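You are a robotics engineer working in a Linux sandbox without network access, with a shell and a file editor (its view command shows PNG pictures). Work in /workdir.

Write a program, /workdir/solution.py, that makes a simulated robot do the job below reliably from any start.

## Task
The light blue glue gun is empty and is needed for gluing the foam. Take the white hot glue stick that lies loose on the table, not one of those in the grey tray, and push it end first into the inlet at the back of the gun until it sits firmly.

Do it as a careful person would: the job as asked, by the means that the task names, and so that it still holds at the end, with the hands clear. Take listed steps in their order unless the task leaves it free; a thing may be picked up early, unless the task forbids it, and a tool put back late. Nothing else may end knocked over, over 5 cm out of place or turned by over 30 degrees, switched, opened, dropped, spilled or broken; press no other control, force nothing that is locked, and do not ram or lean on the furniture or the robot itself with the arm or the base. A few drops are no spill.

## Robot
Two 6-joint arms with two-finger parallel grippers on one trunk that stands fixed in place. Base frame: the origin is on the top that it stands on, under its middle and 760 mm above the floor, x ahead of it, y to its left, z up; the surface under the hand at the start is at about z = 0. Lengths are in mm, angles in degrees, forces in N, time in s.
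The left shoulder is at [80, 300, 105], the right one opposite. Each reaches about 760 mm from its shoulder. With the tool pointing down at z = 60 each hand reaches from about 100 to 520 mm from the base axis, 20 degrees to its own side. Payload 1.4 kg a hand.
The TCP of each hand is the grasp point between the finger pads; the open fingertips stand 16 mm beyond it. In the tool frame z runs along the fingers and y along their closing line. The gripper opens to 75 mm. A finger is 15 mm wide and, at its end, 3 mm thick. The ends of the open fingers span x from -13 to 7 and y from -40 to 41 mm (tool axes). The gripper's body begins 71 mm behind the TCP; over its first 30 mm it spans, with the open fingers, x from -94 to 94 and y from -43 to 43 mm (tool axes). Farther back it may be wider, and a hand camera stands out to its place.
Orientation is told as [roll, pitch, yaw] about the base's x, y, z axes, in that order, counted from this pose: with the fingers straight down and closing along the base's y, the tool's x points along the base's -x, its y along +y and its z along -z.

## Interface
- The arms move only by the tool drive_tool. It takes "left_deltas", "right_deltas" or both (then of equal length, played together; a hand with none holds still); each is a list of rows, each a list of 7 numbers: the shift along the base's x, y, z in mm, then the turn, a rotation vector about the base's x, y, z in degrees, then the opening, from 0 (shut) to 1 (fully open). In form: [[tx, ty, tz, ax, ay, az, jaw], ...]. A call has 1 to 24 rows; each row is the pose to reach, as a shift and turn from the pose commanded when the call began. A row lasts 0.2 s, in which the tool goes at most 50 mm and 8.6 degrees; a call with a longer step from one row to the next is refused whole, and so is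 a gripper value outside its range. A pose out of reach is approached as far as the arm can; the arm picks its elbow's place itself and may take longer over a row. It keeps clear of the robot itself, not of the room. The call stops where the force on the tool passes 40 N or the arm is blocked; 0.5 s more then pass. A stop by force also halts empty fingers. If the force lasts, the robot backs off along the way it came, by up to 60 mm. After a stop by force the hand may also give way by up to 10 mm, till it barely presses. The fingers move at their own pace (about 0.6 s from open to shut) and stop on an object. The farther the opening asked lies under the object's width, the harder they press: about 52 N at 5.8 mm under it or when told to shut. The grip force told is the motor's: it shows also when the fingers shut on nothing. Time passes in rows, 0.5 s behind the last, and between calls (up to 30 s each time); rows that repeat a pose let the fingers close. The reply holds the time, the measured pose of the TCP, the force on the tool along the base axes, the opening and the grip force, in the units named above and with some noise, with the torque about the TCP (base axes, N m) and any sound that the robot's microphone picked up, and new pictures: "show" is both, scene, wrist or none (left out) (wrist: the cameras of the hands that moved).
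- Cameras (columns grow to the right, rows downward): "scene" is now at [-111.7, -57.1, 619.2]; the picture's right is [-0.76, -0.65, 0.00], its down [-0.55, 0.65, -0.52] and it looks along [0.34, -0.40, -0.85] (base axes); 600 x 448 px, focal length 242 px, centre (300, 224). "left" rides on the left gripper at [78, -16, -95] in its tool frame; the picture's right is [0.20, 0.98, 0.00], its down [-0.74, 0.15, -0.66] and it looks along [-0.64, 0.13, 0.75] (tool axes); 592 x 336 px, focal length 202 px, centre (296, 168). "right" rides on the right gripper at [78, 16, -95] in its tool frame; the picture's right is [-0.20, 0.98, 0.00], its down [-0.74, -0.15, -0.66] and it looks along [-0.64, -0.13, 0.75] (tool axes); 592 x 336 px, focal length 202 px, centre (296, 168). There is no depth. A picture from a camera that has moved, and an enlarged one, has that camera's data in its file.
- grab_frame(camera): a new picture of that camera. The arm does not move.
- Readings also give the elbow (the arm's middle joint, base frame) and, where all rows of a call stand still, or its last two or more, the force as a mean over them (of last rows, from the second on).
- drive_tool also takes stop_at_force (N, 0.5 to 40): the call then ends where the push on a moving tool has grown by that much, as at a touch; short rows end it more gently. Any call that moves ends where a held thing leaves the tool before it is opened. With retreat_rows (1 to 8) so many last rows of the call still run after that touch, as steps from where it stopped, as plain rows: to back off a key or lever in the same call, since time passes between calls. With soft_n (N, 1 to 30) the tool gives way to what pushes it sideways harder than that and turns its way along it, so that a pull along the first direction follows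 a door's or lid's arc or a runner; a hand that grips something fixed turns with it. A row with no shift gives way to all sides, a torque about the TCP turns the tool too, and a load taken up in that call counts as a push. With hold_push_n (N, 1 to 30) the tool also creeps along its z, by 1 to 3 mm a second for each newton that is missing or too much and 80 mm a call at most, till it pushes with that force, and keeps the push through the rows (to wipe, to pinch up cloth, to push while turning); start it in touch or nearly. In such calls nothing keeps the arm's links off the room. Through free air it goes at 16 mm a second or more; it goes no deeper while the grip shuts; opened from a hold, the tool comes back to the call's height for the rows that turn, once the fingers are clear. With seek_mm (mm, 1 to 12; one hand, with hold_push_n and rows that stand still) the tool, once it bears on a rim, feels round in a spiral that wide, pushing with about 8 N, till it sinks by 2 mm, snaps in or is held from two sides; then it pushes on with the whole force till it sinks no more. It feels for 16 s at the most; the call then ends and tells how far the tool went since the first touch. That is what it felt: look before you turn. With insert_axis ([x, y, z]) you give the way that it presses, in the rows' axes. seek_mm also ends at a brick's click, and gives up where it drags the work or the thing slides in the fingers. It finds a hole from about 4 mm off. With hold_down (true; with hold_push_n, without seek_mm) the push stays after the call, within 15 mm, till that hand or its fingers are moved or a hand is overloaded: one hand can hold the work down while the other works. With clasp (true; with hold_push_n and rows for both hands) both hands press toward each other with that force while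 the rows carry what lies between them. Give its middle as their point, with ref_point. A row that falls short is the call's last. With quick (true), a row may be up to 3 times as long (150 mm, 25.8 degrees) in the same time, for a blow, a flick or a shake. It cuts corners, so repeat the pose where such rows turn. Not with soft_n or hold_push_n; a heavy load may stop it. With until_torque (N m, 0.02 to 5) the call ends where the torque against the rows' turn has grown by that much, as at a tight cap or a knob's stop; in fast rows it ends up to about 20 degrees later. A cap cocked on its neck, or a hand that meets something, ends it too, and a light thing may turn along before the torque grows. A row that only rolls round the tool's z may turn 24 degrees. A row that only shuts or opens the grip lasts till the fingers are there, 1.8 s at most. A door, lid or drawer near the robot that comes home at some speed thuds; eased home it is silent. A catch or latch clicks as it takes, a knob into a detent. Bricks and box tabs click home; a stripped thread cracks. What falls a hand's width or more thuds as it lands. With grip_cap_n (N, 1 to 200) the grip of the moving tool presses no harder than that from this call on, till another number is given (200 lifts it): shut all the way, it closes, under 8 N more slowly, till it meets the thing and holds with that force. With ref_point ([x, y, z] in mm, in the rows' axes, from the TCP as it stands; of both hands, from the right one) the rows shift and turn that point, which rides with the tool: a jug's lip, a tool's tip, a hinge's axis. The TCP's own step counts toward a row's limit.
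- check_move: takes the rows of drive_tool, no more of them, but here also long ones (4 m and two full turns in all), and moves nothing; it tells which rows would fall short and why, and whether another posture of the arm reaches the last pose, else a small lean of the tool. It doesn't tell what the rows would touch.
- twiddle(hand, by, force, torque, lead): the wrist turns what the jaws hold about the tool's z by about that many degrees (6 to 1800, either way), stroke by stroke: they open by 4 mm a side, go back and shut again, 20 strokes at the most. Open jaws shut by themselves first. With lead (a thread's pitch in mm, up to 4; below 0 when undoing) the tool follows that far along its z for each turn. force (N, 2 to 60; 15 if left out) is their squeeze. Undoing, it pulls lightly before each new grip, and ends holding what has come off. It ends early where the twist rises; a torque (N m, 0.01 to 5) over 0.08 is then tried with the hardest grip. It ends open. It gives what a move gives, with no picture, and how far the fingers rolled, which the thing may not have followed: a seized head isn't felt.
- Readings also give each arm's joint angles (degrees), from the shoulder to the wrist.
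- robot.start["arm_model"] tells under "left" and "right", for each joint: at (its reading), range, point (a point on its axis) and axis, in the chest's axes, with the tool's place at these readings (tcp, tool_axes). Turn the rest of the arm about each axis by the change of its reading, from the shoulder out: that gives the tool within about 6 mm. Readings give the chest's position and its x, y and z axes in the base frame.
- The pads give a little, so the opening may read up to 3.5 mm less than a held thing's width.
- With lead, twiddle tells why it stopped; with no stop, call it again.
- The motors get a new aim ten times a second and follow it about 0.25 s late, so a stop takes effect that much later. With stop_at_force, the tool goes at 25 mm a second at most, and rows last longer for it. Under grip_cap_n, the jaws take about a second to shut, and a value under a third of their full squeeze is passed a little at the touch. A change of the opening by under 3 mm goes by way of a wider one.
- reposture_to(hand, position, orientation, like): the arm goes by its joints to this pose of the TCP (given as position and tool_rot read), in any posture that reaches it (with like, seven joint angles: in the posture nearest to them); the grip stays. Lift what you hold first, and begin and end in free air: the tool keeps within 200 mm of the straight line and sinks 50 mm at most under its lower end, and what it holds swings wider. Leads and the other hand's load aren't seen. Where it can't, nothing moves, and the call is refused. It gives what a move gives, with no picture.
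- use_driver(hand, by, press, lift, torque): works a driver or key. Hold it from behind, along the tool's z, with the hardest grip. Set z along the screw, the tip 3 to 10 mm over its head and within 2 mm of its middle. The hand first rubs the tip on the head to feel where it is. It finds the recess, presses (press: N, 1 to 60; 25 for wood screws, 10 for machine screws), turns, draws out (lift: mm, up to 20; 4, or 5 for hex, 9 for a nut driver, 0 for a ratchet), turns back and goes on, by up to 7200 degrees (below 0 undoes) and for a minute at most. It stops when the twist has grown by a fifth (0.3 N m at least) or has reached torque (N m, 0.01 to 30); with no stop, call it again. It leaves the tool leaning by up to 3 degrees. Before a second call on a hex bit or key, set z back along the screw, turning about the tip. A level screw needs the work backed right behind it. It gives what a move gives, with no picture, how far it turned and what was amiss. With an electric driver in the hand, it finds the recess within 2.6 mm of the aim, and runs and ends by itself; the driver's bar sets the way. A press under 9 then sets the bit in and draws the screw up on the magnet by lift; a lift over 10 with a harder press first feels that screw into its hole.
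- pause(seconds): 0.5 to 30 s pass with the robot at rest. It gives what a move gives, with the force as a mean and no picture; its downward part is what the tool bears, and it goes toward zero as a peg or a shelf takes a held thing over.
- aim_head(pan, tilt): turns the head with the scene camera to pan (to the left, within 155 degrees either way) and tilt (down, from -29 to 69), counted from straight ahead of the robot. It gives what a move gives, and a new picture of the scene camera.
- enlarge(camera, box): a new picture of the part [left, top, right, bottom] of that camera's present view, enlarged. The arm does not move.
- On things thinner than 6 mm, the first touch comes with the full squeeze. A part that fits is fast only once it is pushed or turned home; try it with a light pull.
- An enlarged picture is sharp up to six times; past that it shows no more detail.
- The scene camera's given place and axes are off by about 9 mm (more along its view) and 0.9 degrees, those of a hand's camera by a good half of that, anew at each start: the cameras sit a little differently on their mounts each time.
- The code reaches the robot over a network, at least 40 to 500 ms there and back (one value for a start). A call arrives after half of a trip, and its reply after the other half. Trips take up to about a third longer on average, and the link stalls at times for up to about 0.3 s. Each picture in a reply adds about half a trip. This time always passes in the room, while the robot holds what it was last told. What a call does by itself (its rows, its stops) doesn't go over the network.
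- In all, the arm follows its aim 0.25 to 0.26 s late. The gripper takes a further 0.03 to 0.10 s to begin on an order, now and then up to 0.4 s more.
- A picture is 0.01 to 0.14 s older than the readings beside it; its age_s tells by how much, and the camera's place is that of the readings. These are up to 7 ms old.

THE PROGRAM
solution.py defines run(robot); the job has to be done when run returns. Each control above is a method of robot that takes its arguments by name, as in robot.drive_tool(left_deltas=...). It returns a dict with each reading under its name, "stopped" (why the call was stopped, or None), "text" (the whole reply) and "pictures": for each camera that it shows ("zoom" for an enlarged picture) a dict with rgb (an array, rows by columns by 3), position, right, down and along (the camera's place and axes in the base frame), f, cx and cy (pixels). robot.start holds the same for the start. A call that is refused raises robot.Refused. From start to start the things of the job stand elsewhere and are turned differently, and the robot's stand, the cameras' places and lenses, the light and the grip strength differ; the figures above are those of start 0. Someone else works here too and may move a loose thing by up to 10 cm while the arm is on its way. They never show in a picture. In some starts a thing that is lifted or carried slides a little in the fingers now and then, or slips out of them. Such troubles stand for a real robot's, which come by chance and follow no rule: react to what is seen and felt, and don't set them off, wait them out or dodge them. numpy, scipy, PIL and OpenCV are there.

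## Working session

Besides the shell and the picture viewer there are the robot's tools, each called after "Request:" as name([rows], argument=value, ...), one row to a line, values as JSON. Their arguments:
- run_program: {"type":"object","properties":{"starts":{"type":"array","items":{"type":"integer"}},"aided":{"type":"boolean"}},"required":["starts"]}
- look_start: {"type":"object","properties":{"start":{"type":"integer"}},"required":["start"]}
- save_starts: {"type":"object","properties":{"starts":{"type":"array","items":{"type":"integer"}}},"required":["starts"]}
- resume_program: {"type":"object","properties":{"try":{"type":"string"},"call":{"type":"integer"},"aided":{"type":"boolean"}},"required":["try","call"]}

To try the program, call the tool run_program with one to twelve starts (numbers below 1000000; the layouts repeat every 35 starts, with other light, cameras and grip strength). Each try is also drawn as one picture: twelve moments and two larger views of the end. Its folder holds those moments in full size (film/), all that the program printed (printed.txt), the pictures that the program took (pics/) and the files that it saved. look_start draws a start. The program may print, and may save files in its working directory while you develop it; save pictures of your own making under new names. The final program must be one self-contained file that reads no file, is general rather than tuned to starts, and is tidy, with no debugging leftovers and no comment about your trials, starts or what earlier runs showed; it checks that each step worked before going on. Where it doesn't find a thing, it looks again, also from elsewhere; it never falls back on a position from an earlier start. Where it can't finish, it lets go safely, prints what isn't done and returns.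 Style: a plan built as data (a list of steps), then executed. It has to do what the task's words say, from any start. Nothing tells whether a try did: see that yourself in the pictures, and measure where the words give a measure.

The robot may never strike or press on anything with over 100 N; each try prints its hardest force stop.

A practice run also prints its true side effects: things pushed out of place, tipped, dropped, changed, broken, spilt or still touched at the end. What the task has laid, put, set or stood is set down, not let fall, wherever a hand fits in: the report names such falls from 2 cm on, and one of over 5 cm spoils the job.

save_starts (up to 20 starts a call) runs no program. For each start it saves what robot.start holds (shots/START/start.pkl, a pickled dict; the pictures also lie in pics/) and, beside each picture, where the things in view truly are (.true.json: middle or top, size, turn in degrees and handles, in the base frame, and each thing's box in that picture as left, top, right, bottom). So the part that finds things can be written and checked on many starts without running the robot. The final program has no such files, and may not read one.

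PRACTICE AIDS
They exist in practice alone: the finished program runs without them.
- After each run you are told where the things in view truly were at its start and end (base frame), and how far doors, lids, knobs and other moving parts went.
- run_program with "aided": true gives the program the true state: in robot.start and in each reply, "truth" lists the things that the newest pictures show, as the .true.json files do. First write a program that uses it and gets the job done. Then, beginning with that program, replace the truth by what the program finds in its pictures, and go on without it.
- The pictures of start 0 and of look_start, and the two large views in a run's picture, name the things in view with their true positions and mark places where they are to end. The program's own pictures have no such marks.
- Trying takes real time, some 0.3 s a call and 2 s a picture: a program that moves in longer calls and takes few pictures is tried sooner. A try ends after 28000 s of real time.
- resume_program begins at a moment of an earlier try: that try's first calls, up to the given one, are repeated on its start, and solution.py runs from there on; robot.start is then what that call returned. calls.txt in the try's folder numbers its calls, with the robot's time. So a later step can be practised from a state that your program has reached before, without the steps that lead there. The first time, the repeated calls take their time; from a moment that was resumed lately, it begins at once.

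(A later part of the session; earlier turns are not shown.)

View /workdir/my/m.png

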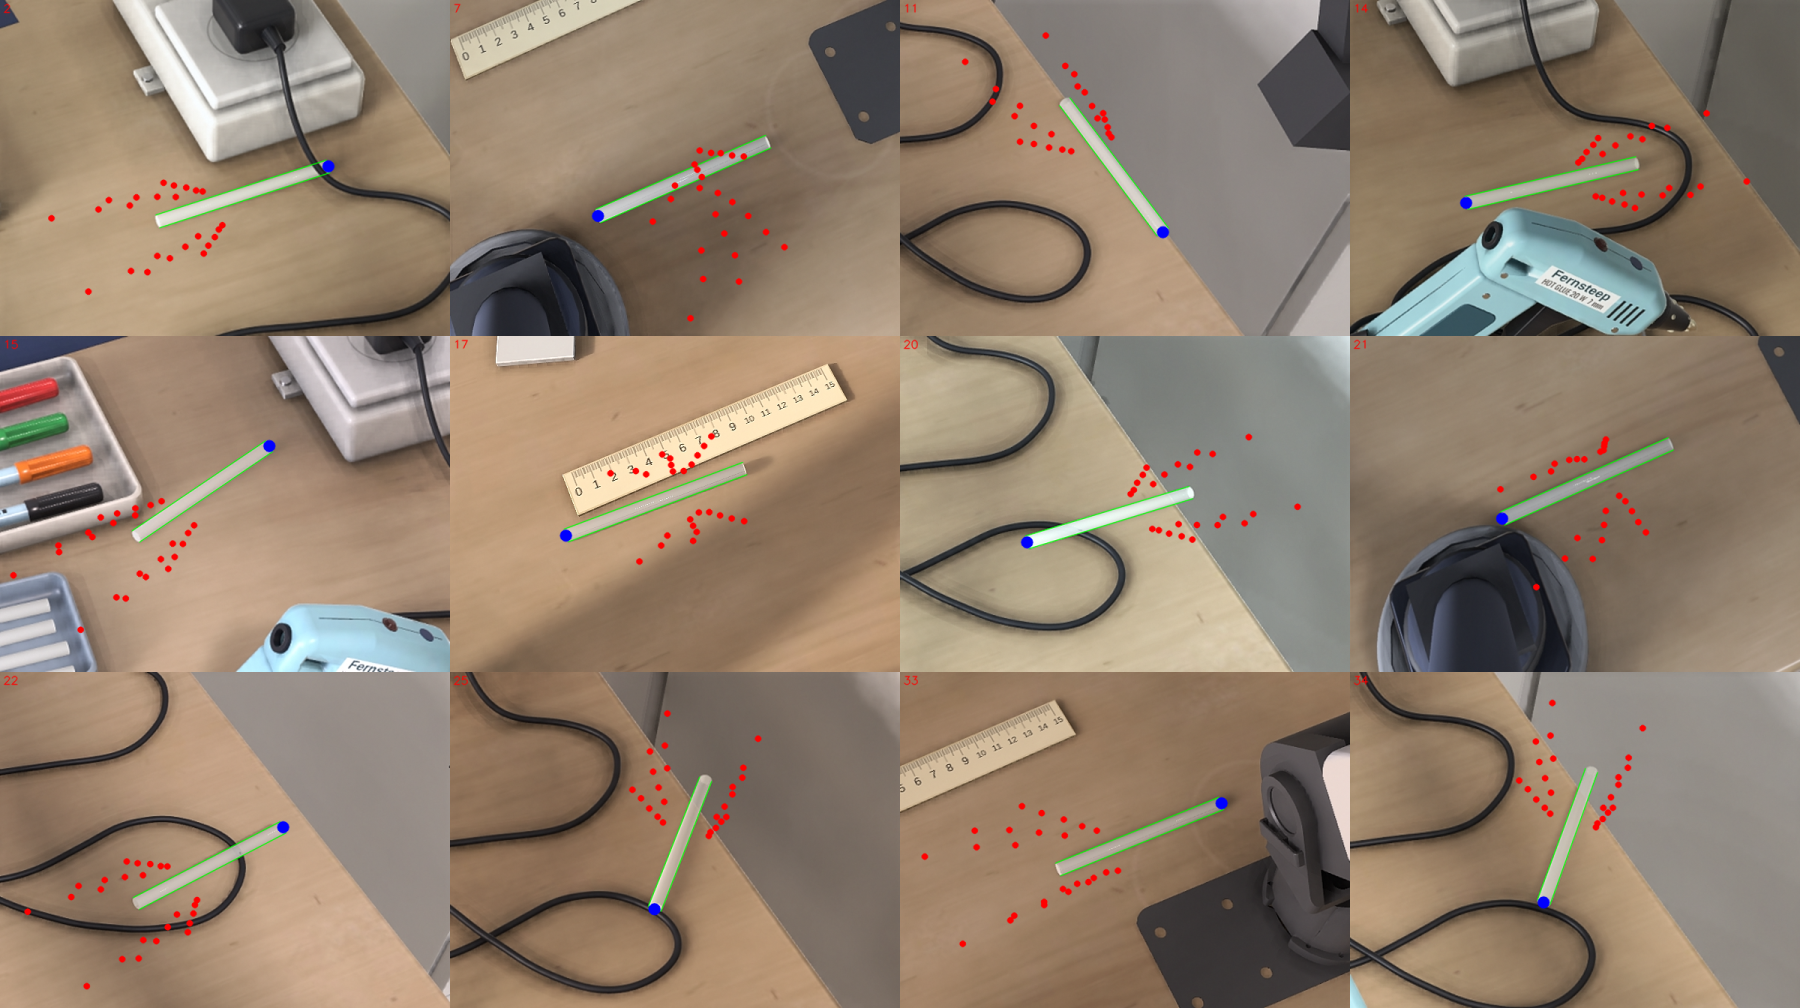

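```bash
cd /workdir && ls && cat kin.py
```

```text
ba.py
cat.sh
data
dv.py
ex1.py
ex2.py
ex3.py
ex4.py
ex5.py
ex6.py
ex7.py
ex8.py
fine.py
gm.py
gunfit.py
kin.py
kin_old.py
lib0.py
lib1.py
mont.py
my
pics
plan.py
runs
sheet.py
shots
solution.py
start0
survey.py
t.py
vis.py
import cv2
import numpy as np
from scipy import ndimage as ndi
from scipy.spatial.transform import Rotation as Rot

# ---------------------------------------------------------------- geometry
# A pose is (position, axes); the columns of axes are the frame's x, y and z.
X, Y, Z = np.eye(3)


def unit(v):
    v = np.asarray(v, float)
    return v / np.maximum(np.linalg.norm(v, axis=-1, keepdims=True), 1e-9)


def turn(axis, degrees):
    return Rot.from_rotvec(np.multiply.outer(degrees, unit(axis)), degrees=True).as_matrix()


def turn_between(a, b):
    """The rotation vector, in degrees, that takes the axes a to the axes b."""
    return Rot.from_matrix(b @ a.T).as_rotvec(degrees=True)


def flat(degrees):
    return np.array([np.cos(np.radians(degrees)), np.sin(np.radians(degrees)), 0.0])


def heading_of(v):
    return float(np.degrees(np.arctan2(v[1], v[0])))


def place(pose, points):
    return pose[0] + np.asarray(points, float) @ pose[1].T


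def within(pose, points):
    return (np.asarray(points, float) - pose[0]) @ pose[1]


def shifted(pose, by):
    """The pose moved along its own axes."""
    return pose[0] + pose[1] @ np.asarray(by, float), pose[1]


# ---------------------------------------------------------------- the arms' kinematics
# Joints: swing, shoulder, elbow, wrist pitch, wrist yaw, roll.
UPPER_ARM, FOREARM, FOREARM_BEND, WRIST, HAND, CRANK = 264.0, 252.3, np.radians(13.77), 73.8, 166.6, 43.8
LOWEST, HIGHEST = np.array([-140, -88, 2, -88, -88, -118.0]), np.array([140, 118, 175, 88, 88, 118.0])
STIFFNESS = np.array([80, 80, 80, 20, 20, 20.0])  # N m per radian
BASE = {'left': np.array([60, 300, 105.0]), 'right': np.array([60, -300, 105.0])}
OTHER = {'left': 'right', 'right': 'left'}
PARKED = np.array([0, -35, 80, 85, 0, 0.0])


def forward(side, q):
    """Tool position, tool axes and the places of shoulder, elbow and the two wrist joints."""
    a = np.radians(q)[..., None]
    out = np.cos(a[..., 0, :]) * X + np.sin(a[..., 0, :]) * Y
    lean = lambda t: np.sin(t) * out + np.cos(t) * Z
    pitch = a[..., 1, :] + a[..., 2, :] + a[..., 3, :]
    shoulder = BASE[side] + 20 * out
    elbow = shoulder + UPPER_ARM * lean(a[..., 1, :])
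    wrist = elbow + FOREARM * lean(a[..., 1, :] + a[..., 2, :] - FOREARM_BEND)
    knuckle = wrist + WRIST * lean(pitch)
    z = np.cos(a[..., 4, :]) * lean(pitch) + np.sin(a[..., 4, :]) * np.cross(Z, out)
    x = lean(pitch + np.pi / 2)
    x = np.cos(a[..., 5, :]) * x + np.sin(a[..., 5, :]) * np.cross(z, x)
    return knuckle + HAND * z + CRANK * x, np.stack([x, np.cross(z, x), z], -1), (shoulder, elbow, wrist, knuckle)


def inverse(side, position, axes):
    """Joint angles for a tool pose, and how many degrees they stay from their limits (below 0: out of reach)."""
    x, z = axes[..., 0], axes[..., 2]
    knuckle = position - HAND * z - CRANK * x - BASE[side]
    radius, out = np.hypot(knuckle[..., 0], knuckle[..., 1]), unit(knuckle * [1, 1, 0])
    yaw = np.arcsin(np.clip((z * np.cross(Z, out)).sum(-1), -1, 1))
    pitch = np.arctan2((z * out).sum(-1), z[..., 2]) % (2 * np.pi)
    r, h = radius - 20 - WRIST * np.sin(pitch), knuckle[..., 2] - WRIST * np.cos(pitch)
    stretch = (r * r + h * h - UPPER_ARM ** 2 - FOREARM ** 2) / (2 * UPPER_ARM * FOREARM)
    fold = np.arccos(np.clip(stretch, -1, 1))
    shoulder = np.arctan2(r, h) - np.arctan2(FOREARM * np.sin(fold), UPPER_ARM + FOREARM * np.cos(fold))
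    level = np.cos(pitch)[..., None] * out - np.sin(pitch)[..., None] * Z
    roll = np.arctan2((x * np.cross(z, level)).sum(-1), (x * level).sum(-1))
    q = np.degrees(np.stack([np.arctan2(out[..., 1], out[..., 0]), shoulder, fold + FOREARM_BEND,
                             pitch - shoulder - fold - FOREARM_BEND, yaw, roll], -1))
    margin = np.minimum(q - LOWEST, HIGHEST - q).min(-1)
    margin = np.minimum(margin, np.where(stretch < 1, np.degrees(fold) / 2 - 6, -100 * (stretch - 1) - 6))
    return q, np.minimum(margin, (radius - 70) / 3)


def jacobian(side, q, point):
    """Metres that a point of the tool moves for each radian of each joint."""
    position, axes, _ = forward(side, q + np.vstack([np.zeros(6), 0.01 * np.eye(6)]))
    at = position + axes @ point
    return (at[1:] - at[0]).T / 1000 / np.radians(0.01)
```

```bash
cd /workdir && cat vis.py gunfit.py
```

```text
from kin import *
STICK_LEN, STICK_R = 100.0, 3.5


def project(pic, points):
    d = np.asarray(points, float) - pic['position']
    z = np.maximum(d @ pic['along'], 1.0)
    return np.stack([pic['cx'] + pic['f'] * (d @ pic['right']) / z,
                     pic['cy'] + pic['f'] * (d @ pic['down']) / z], -1)


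def rays(pic, uv):
    uv = np.asarray(uv, float)
    return unit(pic['along'] + (uv[..., :1] - pic['cx']) / pic['f'] * pic['right']
                + (uv[..., 1:] - pic['cy']) / pic['f'] * pic['down'])


def on_plane(pic, uv, z):
    d = rays(pic, uv)
    return pic['position'] + d * (z - pic['position'][2]) / np.minimum(d[..., 2:], -1e-3)


def inside(pic, uv, border=1):
    h, w = pic['rgb'].shape[:2]
    return (uv >= border).all(-1) & (uv[..., 0] <= w - border) & (uv[..., 1] <= h - border)


def sample(img, uv):
    uv = (uv - 0.5).astype(np.float32)
    return cv2.remap(img, uv[..., 0], uv[..., 1], cv2.INTER_LINEAR, borderMode=cv2.BORDER_REPLICATE)


def log_colour(pic, blur=0.6):
    return np.log(cv2.GaussianBlur(pic['rgb'].astype(np.float32), (0, 0), blur) + 12)


def stick_candidates(pic, centre, half, z=STICK_R, cell=1.5, most=6):
    """Pale bars of the stick's size on the table, best first: (score, middle, heading)."""
    img = log_colour(pic)
    n = int(half / cell)
    grid = np.arange(-n, n + 1) * cell
    steps = lambda mm: int(round(mm / cell))

    def patch(deg):
        pts = np.array([*centre[:2], z]) + grid[None, :, None] * flat(deg) + grid[:, None, None] * flat(deg + 90)
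        uv = project(pic, pts)
        return pts, sample(img, uv), inside(pic, uv)

    _, top, seen = patch(0)
    warm = (top[..., 0] - top[..., 2])[seen]
    if warm.size < 100:
        return []
    wood = np.percentile(warm, 75)
    found = []
    for deg in range(0, 180, 3):
        pts, top, seen = patch(deg)
        top = ndi.uniform_filter(top, (max(1, steps(3)), steps(5), 1))
        blue, warm = top[..., 2], top[..., 0] - top[..., 2]
        sides = lambda a, mm: (np.roll(a, steps(mm), 0), np.roll(a, -steps(mm), 0))
        core = np.minimum(*sides(blue, 1.5))
        ridge = np.clip((core - np.maximum(*sides(blue, 7))) / 0.12, -0.5, 1) * seen
        pale = np.clip((np.maximum(*sides(warm, 7.5)) - warm) / 0.08, 0, 1)
        ridge = np.where(ridge > 0, ridge * pale, ridge)
        woody = np.clip((warm - wood + 0.22) / 0.1, 0, 1)
        mean = lambda a, mm: ndi.uniform_filter1d(a, steps(mm), axis=1, mode='constant')
        tail = mean(np.maximum(ridge, 0), 15)
        beyond = np.roll(tail, steps(62), 1) + np.roll(tail, -steps(62), 1)
        score = mean(ridge, 96) * (0.6 + 0.2 * mean(sum(sides(woody, 9)), 110)) - 0.2 * beyond
        score[:, :steps(45)] = score[:, -steps(45):] = score[:steps(10)] = score[-steps(10):] = 0
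        for i, j in zip(*np.nonzero((score > 0.3) & (score == ndi.maximum_filter(score, (5, 21))))):
            found.append((float(score[i, j] + 0.01 * (core[i, j] - blue[i - steps(7), j])), pts[i, j], float(deg)))
    best = []
    for c in sorted(found, key=lambda c: -c[0]):
        if all(np.linalg.norm(c[1] - b[1]) > 40 for b in best):
            best.append(c)
    return best[:most]
from vis import *
# The gun's frame: origin in the middle of the inlet's face, x into the barrel, z to the gun's top.
BARREL_SLOPE, INLET_HEIGHT = 36.0, 94.0
RING_R, BORE_R = 7.0, 4.0
DARK_MARKS = np.array([[0, 0, 4], [48, 0, 22], [72, 0, 20.5], [112, 0, 2]])  # ring, lamp, dot, nozzle


def gun_shell():
    arc = np.radians(np.linspace(0, 90, 5))
    barrel = [(x, s * (w - r + r * np.cos(a)), z + up * r * np.sin(a))
              for x, top, foot, w, r in [(2.0, 9.5, -11.3, 9.5, 4), (7.7, 14.4, -17.6, 13.5, 7.6),
                                         (36.4, 21.7, -17, 13.5, 7.9), (83.8, 20.3, -16.8, 13.5, 7.4),
                                         (94, 14.8, -11.3, 12.6, 6.5), (101, 7.3, -7.8, 7, 6.3)]
              for z, up in ((top - r, 1), (foot + r, -1)) for s in (1, -1) for a in arc]
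    handle = [(x + r * np.cos(a), s * w, z + r * np.sin(a))
              for x, z in [(6.5, -16.9), (36.2, -14.7), (21.3, -95.9), (-6.5, -96)]
              for r, w in ((2.9, 9.2), (2.0, 11.2), (0, 12.1)) for s in (1, -1)
              for a in np.radians(np.arange(0, 360, 45))]
    return np.array(barrel), np.unique(np.round(handle, 2), axis=0)


GUN_SHELL = gun_shell()


def standing(inlet_xy, heading):
    return np.array([*inlet_xy[:2], INLET_HEIGHT]), turn([0, 0, 1], heading) @ turn([0, 1, 0], BARREL_SLOPE)


def blueness(pic):
    c = cv2.GaussianBlur(pic['rgb'].astype(np.float32), (0, 0), 0.8)
    return (c[..., 1] - c[..., 0]) / (c[..., 1] + c[..., 0] + 10), c.max(2)


def outline(pic, pose):
    """The convex outlines of barrel and handle in the picture."""
    hulls = []
    for part in GUN_SHELL:
        uv = project(pic, pose[0] + part @ pose[1].T)
        hulls.append(uv[cv2.convexHull(uv.astype(np.float32), returnPoints=False)[:, 0]])
    return hulls


def outline_distance(hulls, uv):
    """Signed distance in pixels of points from the gun's outline, below zero inside."""
    each = []
    for h in hulls:
        edge = np.roll(h, -1, 0) - h
        normal = unit(np.stack([edge[:, 1], -edge[:, 0]], 1))
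        each.append((uv @ normal.T - (h * normal).sum(1)).max(1))
    return np.min(each, 0)


def silhouette(pic, pose, shrink=1):
    h, w = pic['rgb'].shape[:2]
    mask = np.zeros((h // shrink, w // shrink), np.uint8)
    for hull in outline(pic, pose):
        cv2.fillConvexPoly(mask, np.clip((hull / shrink - 0.5) * 16, -1e6, 1e6).astype(np.int32), 1, shift=4)
    return mask > 0


def gun_mask(pic):
    """Light blue pixels, the threshold set between the strongest blue in view and neutral grey."""
    blue, light = blueness(pic)
    lit = np.where(light > 45, blue, -1)
    strong = np.percentile(lit, 99)
    return ndi.binary_opening(lit > max(0.03, strong - 0.12), iterations=1), light


def gun_places(pic):
    """Where there is much light blue in the picture, likeliest first."""
    blue, light = blueness(pic)
    mm = 800 / pic['f']
    mass = cv2.GaussianBlur(np.clip(blue - 0.04, 0, 0.12) * (light > 70), (0, 0), 18 / mm)
    rows, cols = np.nonzero((mass == ndi.maximum_filter(mass, int(100 / mm))) & (mass > 0.01))
    order = np.argsort(-mass[rows, cols])
    return list(on_plane(pic, np.stack([cols, rows], 1)[order].reshape(-1, 2), 60))


def fit_standing_gun(pic, near):
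    """The standing gun whose silhouette best covers the blue about a place: (overlap, pose)."""
    mask, light = gun_mask(pic)
    h, w = mask.shape
    uv = np.stack(np.meshgrid(np.arange(w), np.arange(h)), -1) + 0.5
    mask &= np.linalg.norm(on_plane(pic, uv, 60) - near, axis=-1) < 130
    small = cv2.resize(mask.astype(np.float32), (w // 2, h // 2), interpolation=cv2.INTER_AREA)

    def gain(x):
        cover = silhouette(pic, standing(x[:2], x[2]), 2)
        return (small[cover].sum() * 2 - cover.sum()) / max(cover.sum(), 1), cover

    trials = []
    for heading in range(0, 360, 12):
        cover = gain([*near[:2], heading])[1].astype(np.float32)
        if cover.any():
            pad = 70
            match = cv2.matchTemplate(cv2.copyMakeBorder(small, pad, pad, pad, pad, cv2.BORDER_CONSTANT), cover, cv2.TM_CCORR)
            shift = 2.0 * (np.array(cv2.minMaxLoc(match)[3]) - pad)
            inlet = on_plane(pic, project(pic, [*near[:2], INLET_HEIGHT]) + shift, INLET_HEIGHT)
            trials.append(np.array([*inlet[:2], heading]))
    best = (0.0, standing(near, 0))
    if mask.sum() < 50:
        return best
    body = np.percentile(light[mask], 70)
    darkest = ndi.minimum_filter(light, max(1, int(5 * pic['f'] / np.linalg.norm(near - pic['position']))))
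    for x in sorted(trials, key=lambda x: -gain(x)[0])[:6]:
        now = gain(x)[0]
        for step in (4, 2, 1, 0.5):
            for _ in range(12):
                value, y = max(((gain(x + d)[0], x + d) for d in step * np.vstack([np.eye(3), -np.eye(3)])),
                               key=lambda t: t[0])
                if value <= now:
                    break
                now, x = value, y
        origin, axes = standing(x[:2], x[2])
        marks = sample(darkest, project(pic, origin + DARK_MARKS @ axes.T)[None])
        score = 0.35 * (now + 1) + 0.3 * np.clip(2.5 - 3 * marks / body, 0, 1).mean()
        if score > best[0]:
            best = (float(score), (origin, axes))
    return best
```

```bash
cd /workdir && cat fine.py
```

```text
from gunfit import *
def rim_points(pic, pose, every=2.0):
    """Points along the gun's visible outline: in the gun's frame, in the picture, and the outward normals."""
    hulls, found = outline(pic, pose), []
    for k, part in enumerate(GUN_SHELL):
        uv = project(pic, pose[0] + part @ pose[1].T)
        ring = cv2.convexHull(uv.astype(np.float32), returnPoints=False)[:, 0]
        ring = np.append(ring, ring[0])
        run = np.append(0, np.cumsum(np.linalg.norm(np.diff(uv[ring], axis=0), axis=1)))
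        at = np.arange(0, run[-1], every * scale_at(pic, pose[0]))
        i = np.searchsorted(run, at, 'right') - 1
        share = ((at - run[i]) / (run[i + 1] - run[i]))[:, None]
        points = part[ring[i]] * (1 - share) + part[ring[i + 1]] * share
        along = unit(uv[ring[i + 1]] - uv[ring[i]])
        here = project(pic, pose[0] + points @ pose[1].T)
        keep = inside(pic, here, 4) & (outline_distance([hulls[1 - k]], here) > 1.5 * scale_at(pic, pose[0]))
        found.append(np.hstack([points, here, along[:, ::-1] * [1, -1]])[keep])
    found = np.vstack(found)
    return found[:, :3], found[:, 3:5], found[:, 5:]


def scale_at(pic, point):
    """Pixels to the millimetre at a point."""
    return pic['f'] / max((point - pic['position']) @ pic['along'], 30.0)


def peak(values):
    """Place of each row's maximum, to a fraction of a sample, and its height."""
    i = np.clip(values.argmax(1), 1, values.shape[1] - 2)
    a, b, c = (values[np.arange(len(i)), i + k] for k in (-1, 0, 1))
    return i + np.clip(0.5 * (a - c) / np.minimum(a - 2 * b + c, -1e-9), -1, 1), b


def moved(pose, x, about=(45, 0, -15)):
    axes = Rot.from_rotvec(x[3:], degrees=True).as_matrix() @ pose[1]
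    return pose[0] + (pose[1] - axes) @ about + x[:3], axes


def shift_onto_gun(pic, pose, reach):
    """The pose shifted across the view to where its silhouette covers the most blue."""
    shrink = max(1, int(scale_at(pic, pose[0]) * 1.5))
    mask = gun_mask(pic)[0]
    h, w = np.array(mask.shape) // shrink
    blue = cv2.resize(mask[:h * shrink, :w * shrink].astype(np.float32), (w, h), interpolation=cv2.INTER_AREA) - 0.2
    pad = int(reach * scale_at(pic, pose[0]) / shrink) + 1
    match = cv2.matchTemplate(cv2.copyMakeBorder(blue, pad, pad, pad, pad, cv2.BORDER_CONSTANT),
                              silhouette(pic, pose, shrink).astype(np.float32), cv2.TM_CCORR)
    shift = (np.array(cv2.minMaxLoc(match)[3]) - pad) * shrink / scale_at(pic, pose[0] + pose[1] @ [45, 0, -15])
    return pose[0] + shift[0] * pic['right'] + shift[1] * pic['down'], pose[1]


def refine_gun(pic, pose, reach=40):
    """The gun's pose as this camera sees it, fitted to the edge of the blue: (share of the outline found, pose)."""
    start = shift_onto_gun(pic, pose, reach) if reach else pose
    mask = gun_mask(pic)[0].astype(np.float32)
    rgb = cv2.GaussianBlur(pic['rgb'].astype(np.float32), (0, 0), 0.8)
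    tint, x, share = rgb[..., 1] - rgb[..., 0], np.zeros(6), 0.0
    for span in (10, 7, 4, 2.5, 1.5, 1.5):
        points, uv, normal = rim_points(pic, moved(start, x))
        if len(points) < 20:
            return 0.0, pose
        px = scale_at(pic, start[0])
        gap = int(max(4, 2.0 * px))
        steps = np.arange(-int(2 * span * px) - gap - 2, int(2 * span * px) + gap + 3) / 2
        across = uv[:, None] + steps[None, :, None] * normal[:, None]
        blue, fall = sample(mask, across), -np.gradient(sample(tint, across), axis=1)
        gain = np.clip(fall, 0, None)[:, gap:-gap] * blue[:, :-2 * gap] * (1 - blue[:, 2 * gap:])
        where, height = peak(gain * np.exp(-0.5 * (steps[gap:-gap] / (span * px)) ** 2))
        ok = height > 0.4
        if ok.sum() < 15:
            return 0.0, pose
        edge = uv + (steps[gap] + where / 2)[:, None] * normal

        def misfit(x):
            origin, axes = moved(start, x)
            off = ((project(pic, origin + points[ok] @ axes.T) - edge[ok]) * normal[ok]).sum(1) / px
            return np.append(off / (0.15 * span), x / [10, 10, 10, 2.5, 2.5, 2.5] * 0.7)

        for _ in range(6):
            r = misfit(x)
            weight = np.append(1 / np.sqrt(1 + r[:-6] ** 2), [3.0] * 6)
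            slope = np.stack([misfit(x + 0.01 * d) - r for d in np.eye(6)], 1) / 0.01
            x = x - np.linalg.lstsq(slope * weight[:, None], r * weight, rcond=None)[0]
        share = (np.abs(misfit(x)[:-6]) * 0.15 * span < max(0.5, 0.8 / px)).sum() / len(points)
    return float(share), moved(start, x)


def stick_sides(pic, a, b, reach, lean):
    """The two long edges of the stick near the line from a to b: (score, middles at a and b, widths at a and b)."""
    length = np.linalg.norm(b - a)
    way = (b - a) / length
    side = unit(np.cross(way, a - pic['position']))
    cell = max(0.1, 0.5 / scale_at(pic, (a + b) / 2))
    s = np.arange(-length / 2, length / 2, 1.0)
    extra = STICK_R + 3 + length / 2 * np.tan(np.radians(lean))
    t = np.arange(-reach - extra, reach + extra, cell)
    uv = project(pic, (a + b) / 2 + s[:, None, None] * way + t[None, :, None] * side)
    strip = ndi.uniform_filter1d(sample(log_colour(pic, 0.7), uv), 3, axis=0)
    seen = inside(pic, uv, 2)
    blur = max(0.3, 1.2 / scale_at(pic, (a + b) / 2))
    slope = ndi.gaussian_filter1d(strip, blur / cell, axis=1, order=1) * blur / cell * 2.5
    rise = slope[..., 2] + (slope[..., 2] - slope[..., 0])
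    edges = [np.tanh((np.maximum(k * rise, 0) + 0.4 * np.maximum(-k * rise, 0)) / 0.15) * seen for k in (1, -1)]
    pale = np.clip((strip.min(2) - np.log(60)) / 0.4, 0, 1)
    rows, best = np.arange(len(s))[:, None], (0.0,)
    half = np.arange(int(0.88 * STICK_R / cell), int(1.14 * STICK_R / cell) + 1)
    middles = np.nonzero(np.abs(t) <= reach)[0]
    for tilt in np.tan(np.radians(np.arange(-lean, lean + 0.01, 0.5))):
        cols = np.clip(np.arange(len(t)) + np.round(s * tilt / cell).astype(int)[:, None], 0, len(t) - 1)
        low, high, light = (e[rows, cols].mean(0) for e in (*edges, pale))
        score = np.sqrt(low[middles[:, None] - half] * high[middles[:, None] + half]) * light[middles, None]
        i, j = np.unravel_index(score.argmax(), score.shape)
        if score[i, j] > best[0]:
            best = (float(score[i, j]), t[middles[i]], half[j] * cell, tilt)
    if not best[0]:
        return 0.0, np.array([a, b]), np.full(2, 2 * STICK_R)
    lines, near = [], np.arange(-int(max(0.9, 2 * blur) / cell), int(max(0.9, 2 * blur) / cell) + 1)
    for k in (-1, 1):
        line = np.array([best[3], best[1] + k * best[2]])
        for _ in range(2):
            cols = np.clip(np.round((np.polyval(line, s) - t[0]) / cell).astype(int)[:, None] + near, 0, len(t) - 1)
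            where, height = peak(np.abs(rise[rows, cols]) * seen[rows, cols])
            at = t[cols[:, 0]] + where * cell
            for _ in range(5):
                weight = np.tanh(height / 0.15) / np.sqrt(1 + ((at - np.polyval(line, s)) / 0.2) ** 2)
                line = np.polyfit(s, at, 1, w=weight + 1e-3)
        lines.append(np.polyval(line, [-length / 2, length / 2]))
    return best[0], np.array([a, b]) + np.mean(lines, 0)[:, None] * side, lines[1] - lines[0]


def stick_end(pic, body, end, short, long):
    """Where the stick ends, up to so much short of or beyond the expected end: (score, distance beyond it)."""
    way, view = unit(end - body), unit(end - pic['position'])
    side = unit(np.cross(way, view))
    stretch = 1 / max(0.4, np.linalg.norm(np.cross(way, view)))
    bulge = 0.85 * STICK_R * abs(way @ view) * stretch
    s, t = bulge + np.arange(-short - 9 * stretch, long + 9 * stretch, 0.25 * stretch), np.arange(-5.5, 5.6, 0.5)
    uv = project(pic, end + s[:, None, None] * way + t[None, :, None] * side)
    strip = sample(log_colour(pic, 0.7), uv)
    strip = 2 * strip[..., 2] - strip[..., 0]
    smooth = ndi.uniform_filter1d(strip, 5, axis=0)
    sides = np.tanh(np.minimum(np.abs(smooth[:, 2] - smooth[:, 6]), np.abs(smooth[:, -3] - smooth[:, -7])) / 0.12)
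    across = np.tanh(np.abs(ndi.gaussian_filter1d(strip[:, 7:-7], 2, axis=0, order=1)) * 5 / 0.3).mean(1)
    before, after = (ndi.uniform_filter1d(np.roll(sides, k), 24) for k in (18, -18))
    score = (before - after + across) * (s - bulge >= -short) * (s - bulge <= long) * inside(pic, uv[:, 11], 6)
    return float(score.max() / 2), s[score.argmax()] - bulge


def lying_stick(pic, ends, reach, lean=8):
    """Measures a stick that lies about between two ends: (score of its sides, of each end, the ends, the width)."""
    middle, way = ends.mean(0), unit(ends[1] - ends[0])
    score, line, widths = stick_sides(pic, middle - 42 * way, middle + 42 * way, reach, lean)
    a, b = on_plane(pic, project(pic, line), middle[2])
    ends = (a + b) / 2 + np.outer([-0.5, 0.5], STICK_LEN * unit(b - a))
    found = [stick_end(pic, ends[1 - k], ends[k], reach + 8, reach + 8) for k in (0, 1)]
    scores, beyond = np.array(found).T
    return score, scores, ends + np.outer(beyond * [-1, 1], unit(b - a)), widths.mean()


def loose_stick_score(pic, ends, reach):
    """How much the thing about between two ends is like a glue stick that lies on the bare table: (score, ends)."""
    sides, tips, ends, width = lying_stick(pic, ends, reach)
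    way, along = unit(ends[1] - ends[0]), np.linspace(*ends, 30)[2:-2]
    colour = sample(log_colour(pic), project(pic, along + np.outer([0, -8, 8], np.cross(Z, way))[:, None]))
    warm = np.median(colour[..., 0] - colour[..., 2], axis=1)
    bare = np.clip((warm[1:].max() - warm[0]) / 0.06 + 0.3, 0, 1) * np.clip((warm[1:].max() + 0.05) / 0.1, 0, 1)
    length = np.clip(1.6 - abs(np.linalg.norm(ends[1] - ends[0]) - STICK_LEN) / 12, 0.3, 1)
    thick = np.clip(2.2 - abs(width - 2 * STICK_R - 0.1) / 0.7, 0, 1)
    return float(sides * bare * length * thick * np.clip(0.4 + tips.mean(), 0, 1)), ends


def clutter(pic, points):
    """At points of the table: how little it looks like bare wood, and how dark it is, each from 0 to 1."""
    colour = log_colour(pic)
    warm, light = colour[..., 0] - colour[..., 2], colour[..., 0]
    wood = np.percentile(warm, 75)
    uv = project(pic, points)
    rows = uv.reshape(-1, uv.shape[-2], 2)
    other = np.clip((wood - sample(warm, rows)) / 0.1 - 1, 0, 1).reshape(uv.shape[:-1])
    dark = np.clip((np.median(light[warm >= wood]) - sample(light, rows)) / 0.3 - 1.3, 0, 1).reshape(uv.shape[:-1])
    return other * inside(pic, uv), dark * inside(pic, uv)


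def crossing(planes, line):
    """Where planes (eye, normal) through the stick meet, near a line in the gun's frame: (line, spread, misfit)."""
    eyes, normals = (np.array(part) for part in zip(*planes))
    rows = np.vstack([normals[:, 1:], 0.01 * np.eye(2)])
    values = np.vstack([(normals * eyes).sum(1)[:, None] - normals @ line.T, np.zeros((2, len(line)))])
    shift, _, _, spread = np.linalg.lstsq(rows, values, rcond=None)
    return line + np.insert(shift.T, 0, 0, axis=1), spread[-1], np.abs(rows @ shift - values)[:-2, 0].max()


FINGER_END = np.array([4.0, 2.4, 16.0])  # a finger's front corner, its y counted from the pad
FINGER_OUTLINES = ([(-22, 29), (-1.5, 0), (2, 0.5), (6.3, 10.7), (9, 32)], [(2, 35), (-2, 9), (-2, 1), (2, 0), (21, 29)])


def camera_by_fingers(pic, gap):
    """Where a hand's camera really sits, from the open fingertips in a picture posed in the tool frame."""
    light = np.log(cv2.GaussianBlur(pic['rgb'].astype(np.float32).mean(2), (0, 0), 0.6) + 12)
    near = np.sign(pic['position'][1])
    corners = np.array([(FINGER_END + gap / 2 * Y) * [1, s, 1] for s in (-near, near)])
    expected = project(pic, corners)
    grid = np.stack(np.meshgrid(np.arange(-30, 30, 0.5), np.arange(-24, 24, 0.5)), -1)
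    found = []
    for at, line in zip(expected, np.array(FINGER_OUTLINES)):
        score = 0
        for a, b in zip(line, line[1:]):
            out = 1.7 * unit((b - a)[::-1] * [1, -1])
            for point in np.linspace(a, b, int(np.linalg.norm(b - a) / 2) + 3)[1:-1]:
                there, here = (sample(light, at + grid + (point + k * out) * [near, 1]) for k in (1, -1))
                score = score + np.tanh((there - here) / 0.5) / (1 + point[1] / 30)
        tops = np.argwhere(score == ndi.maximum_filter(score, 9))
        found.append(sorted(((score[i, j], *(at + grid[i, j])) for i, j in tops), reverse=True)[:5])
    best = (0.0, pic['position'])
    for pair in ((a, b) for a in found[0] for b in found[1]):
        across = np.eye(3) - np.einsum('ni,nj->nij', *[rays(pic, np.array(pair)[:, 1:])] * 2)
        eye = np.linalg.solve(across.sum(0), np.einsum('nij,nj->i', across, corners))
        miss = np.linalg.norm(np.einsum('nij,nj->ni', across, corners - eye))
        score = min(pair[0][0], pair[1][0]) / 28
        if miss < 3 and np.linalg.norm(eye - pic['position']) < 35 and score > best[0]:
            best = (score, eye)
    return best


def posed_in(pose, pic):
    """The picture with its camera's place and axes told in another frame."""
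    return {**pic, 'position': within(pose, pic['position']), **{k: pic[k] @ pose[1] for k in ('right', 'down', 'along')}}


def posed_by(pose, pic):
    """The reverse of posed_in."""
    return {**pic, 'position': place(pose, pic['position']), **{k: pose[1] @ pic[k] for k in ('right', 'down', 'along')}}
```

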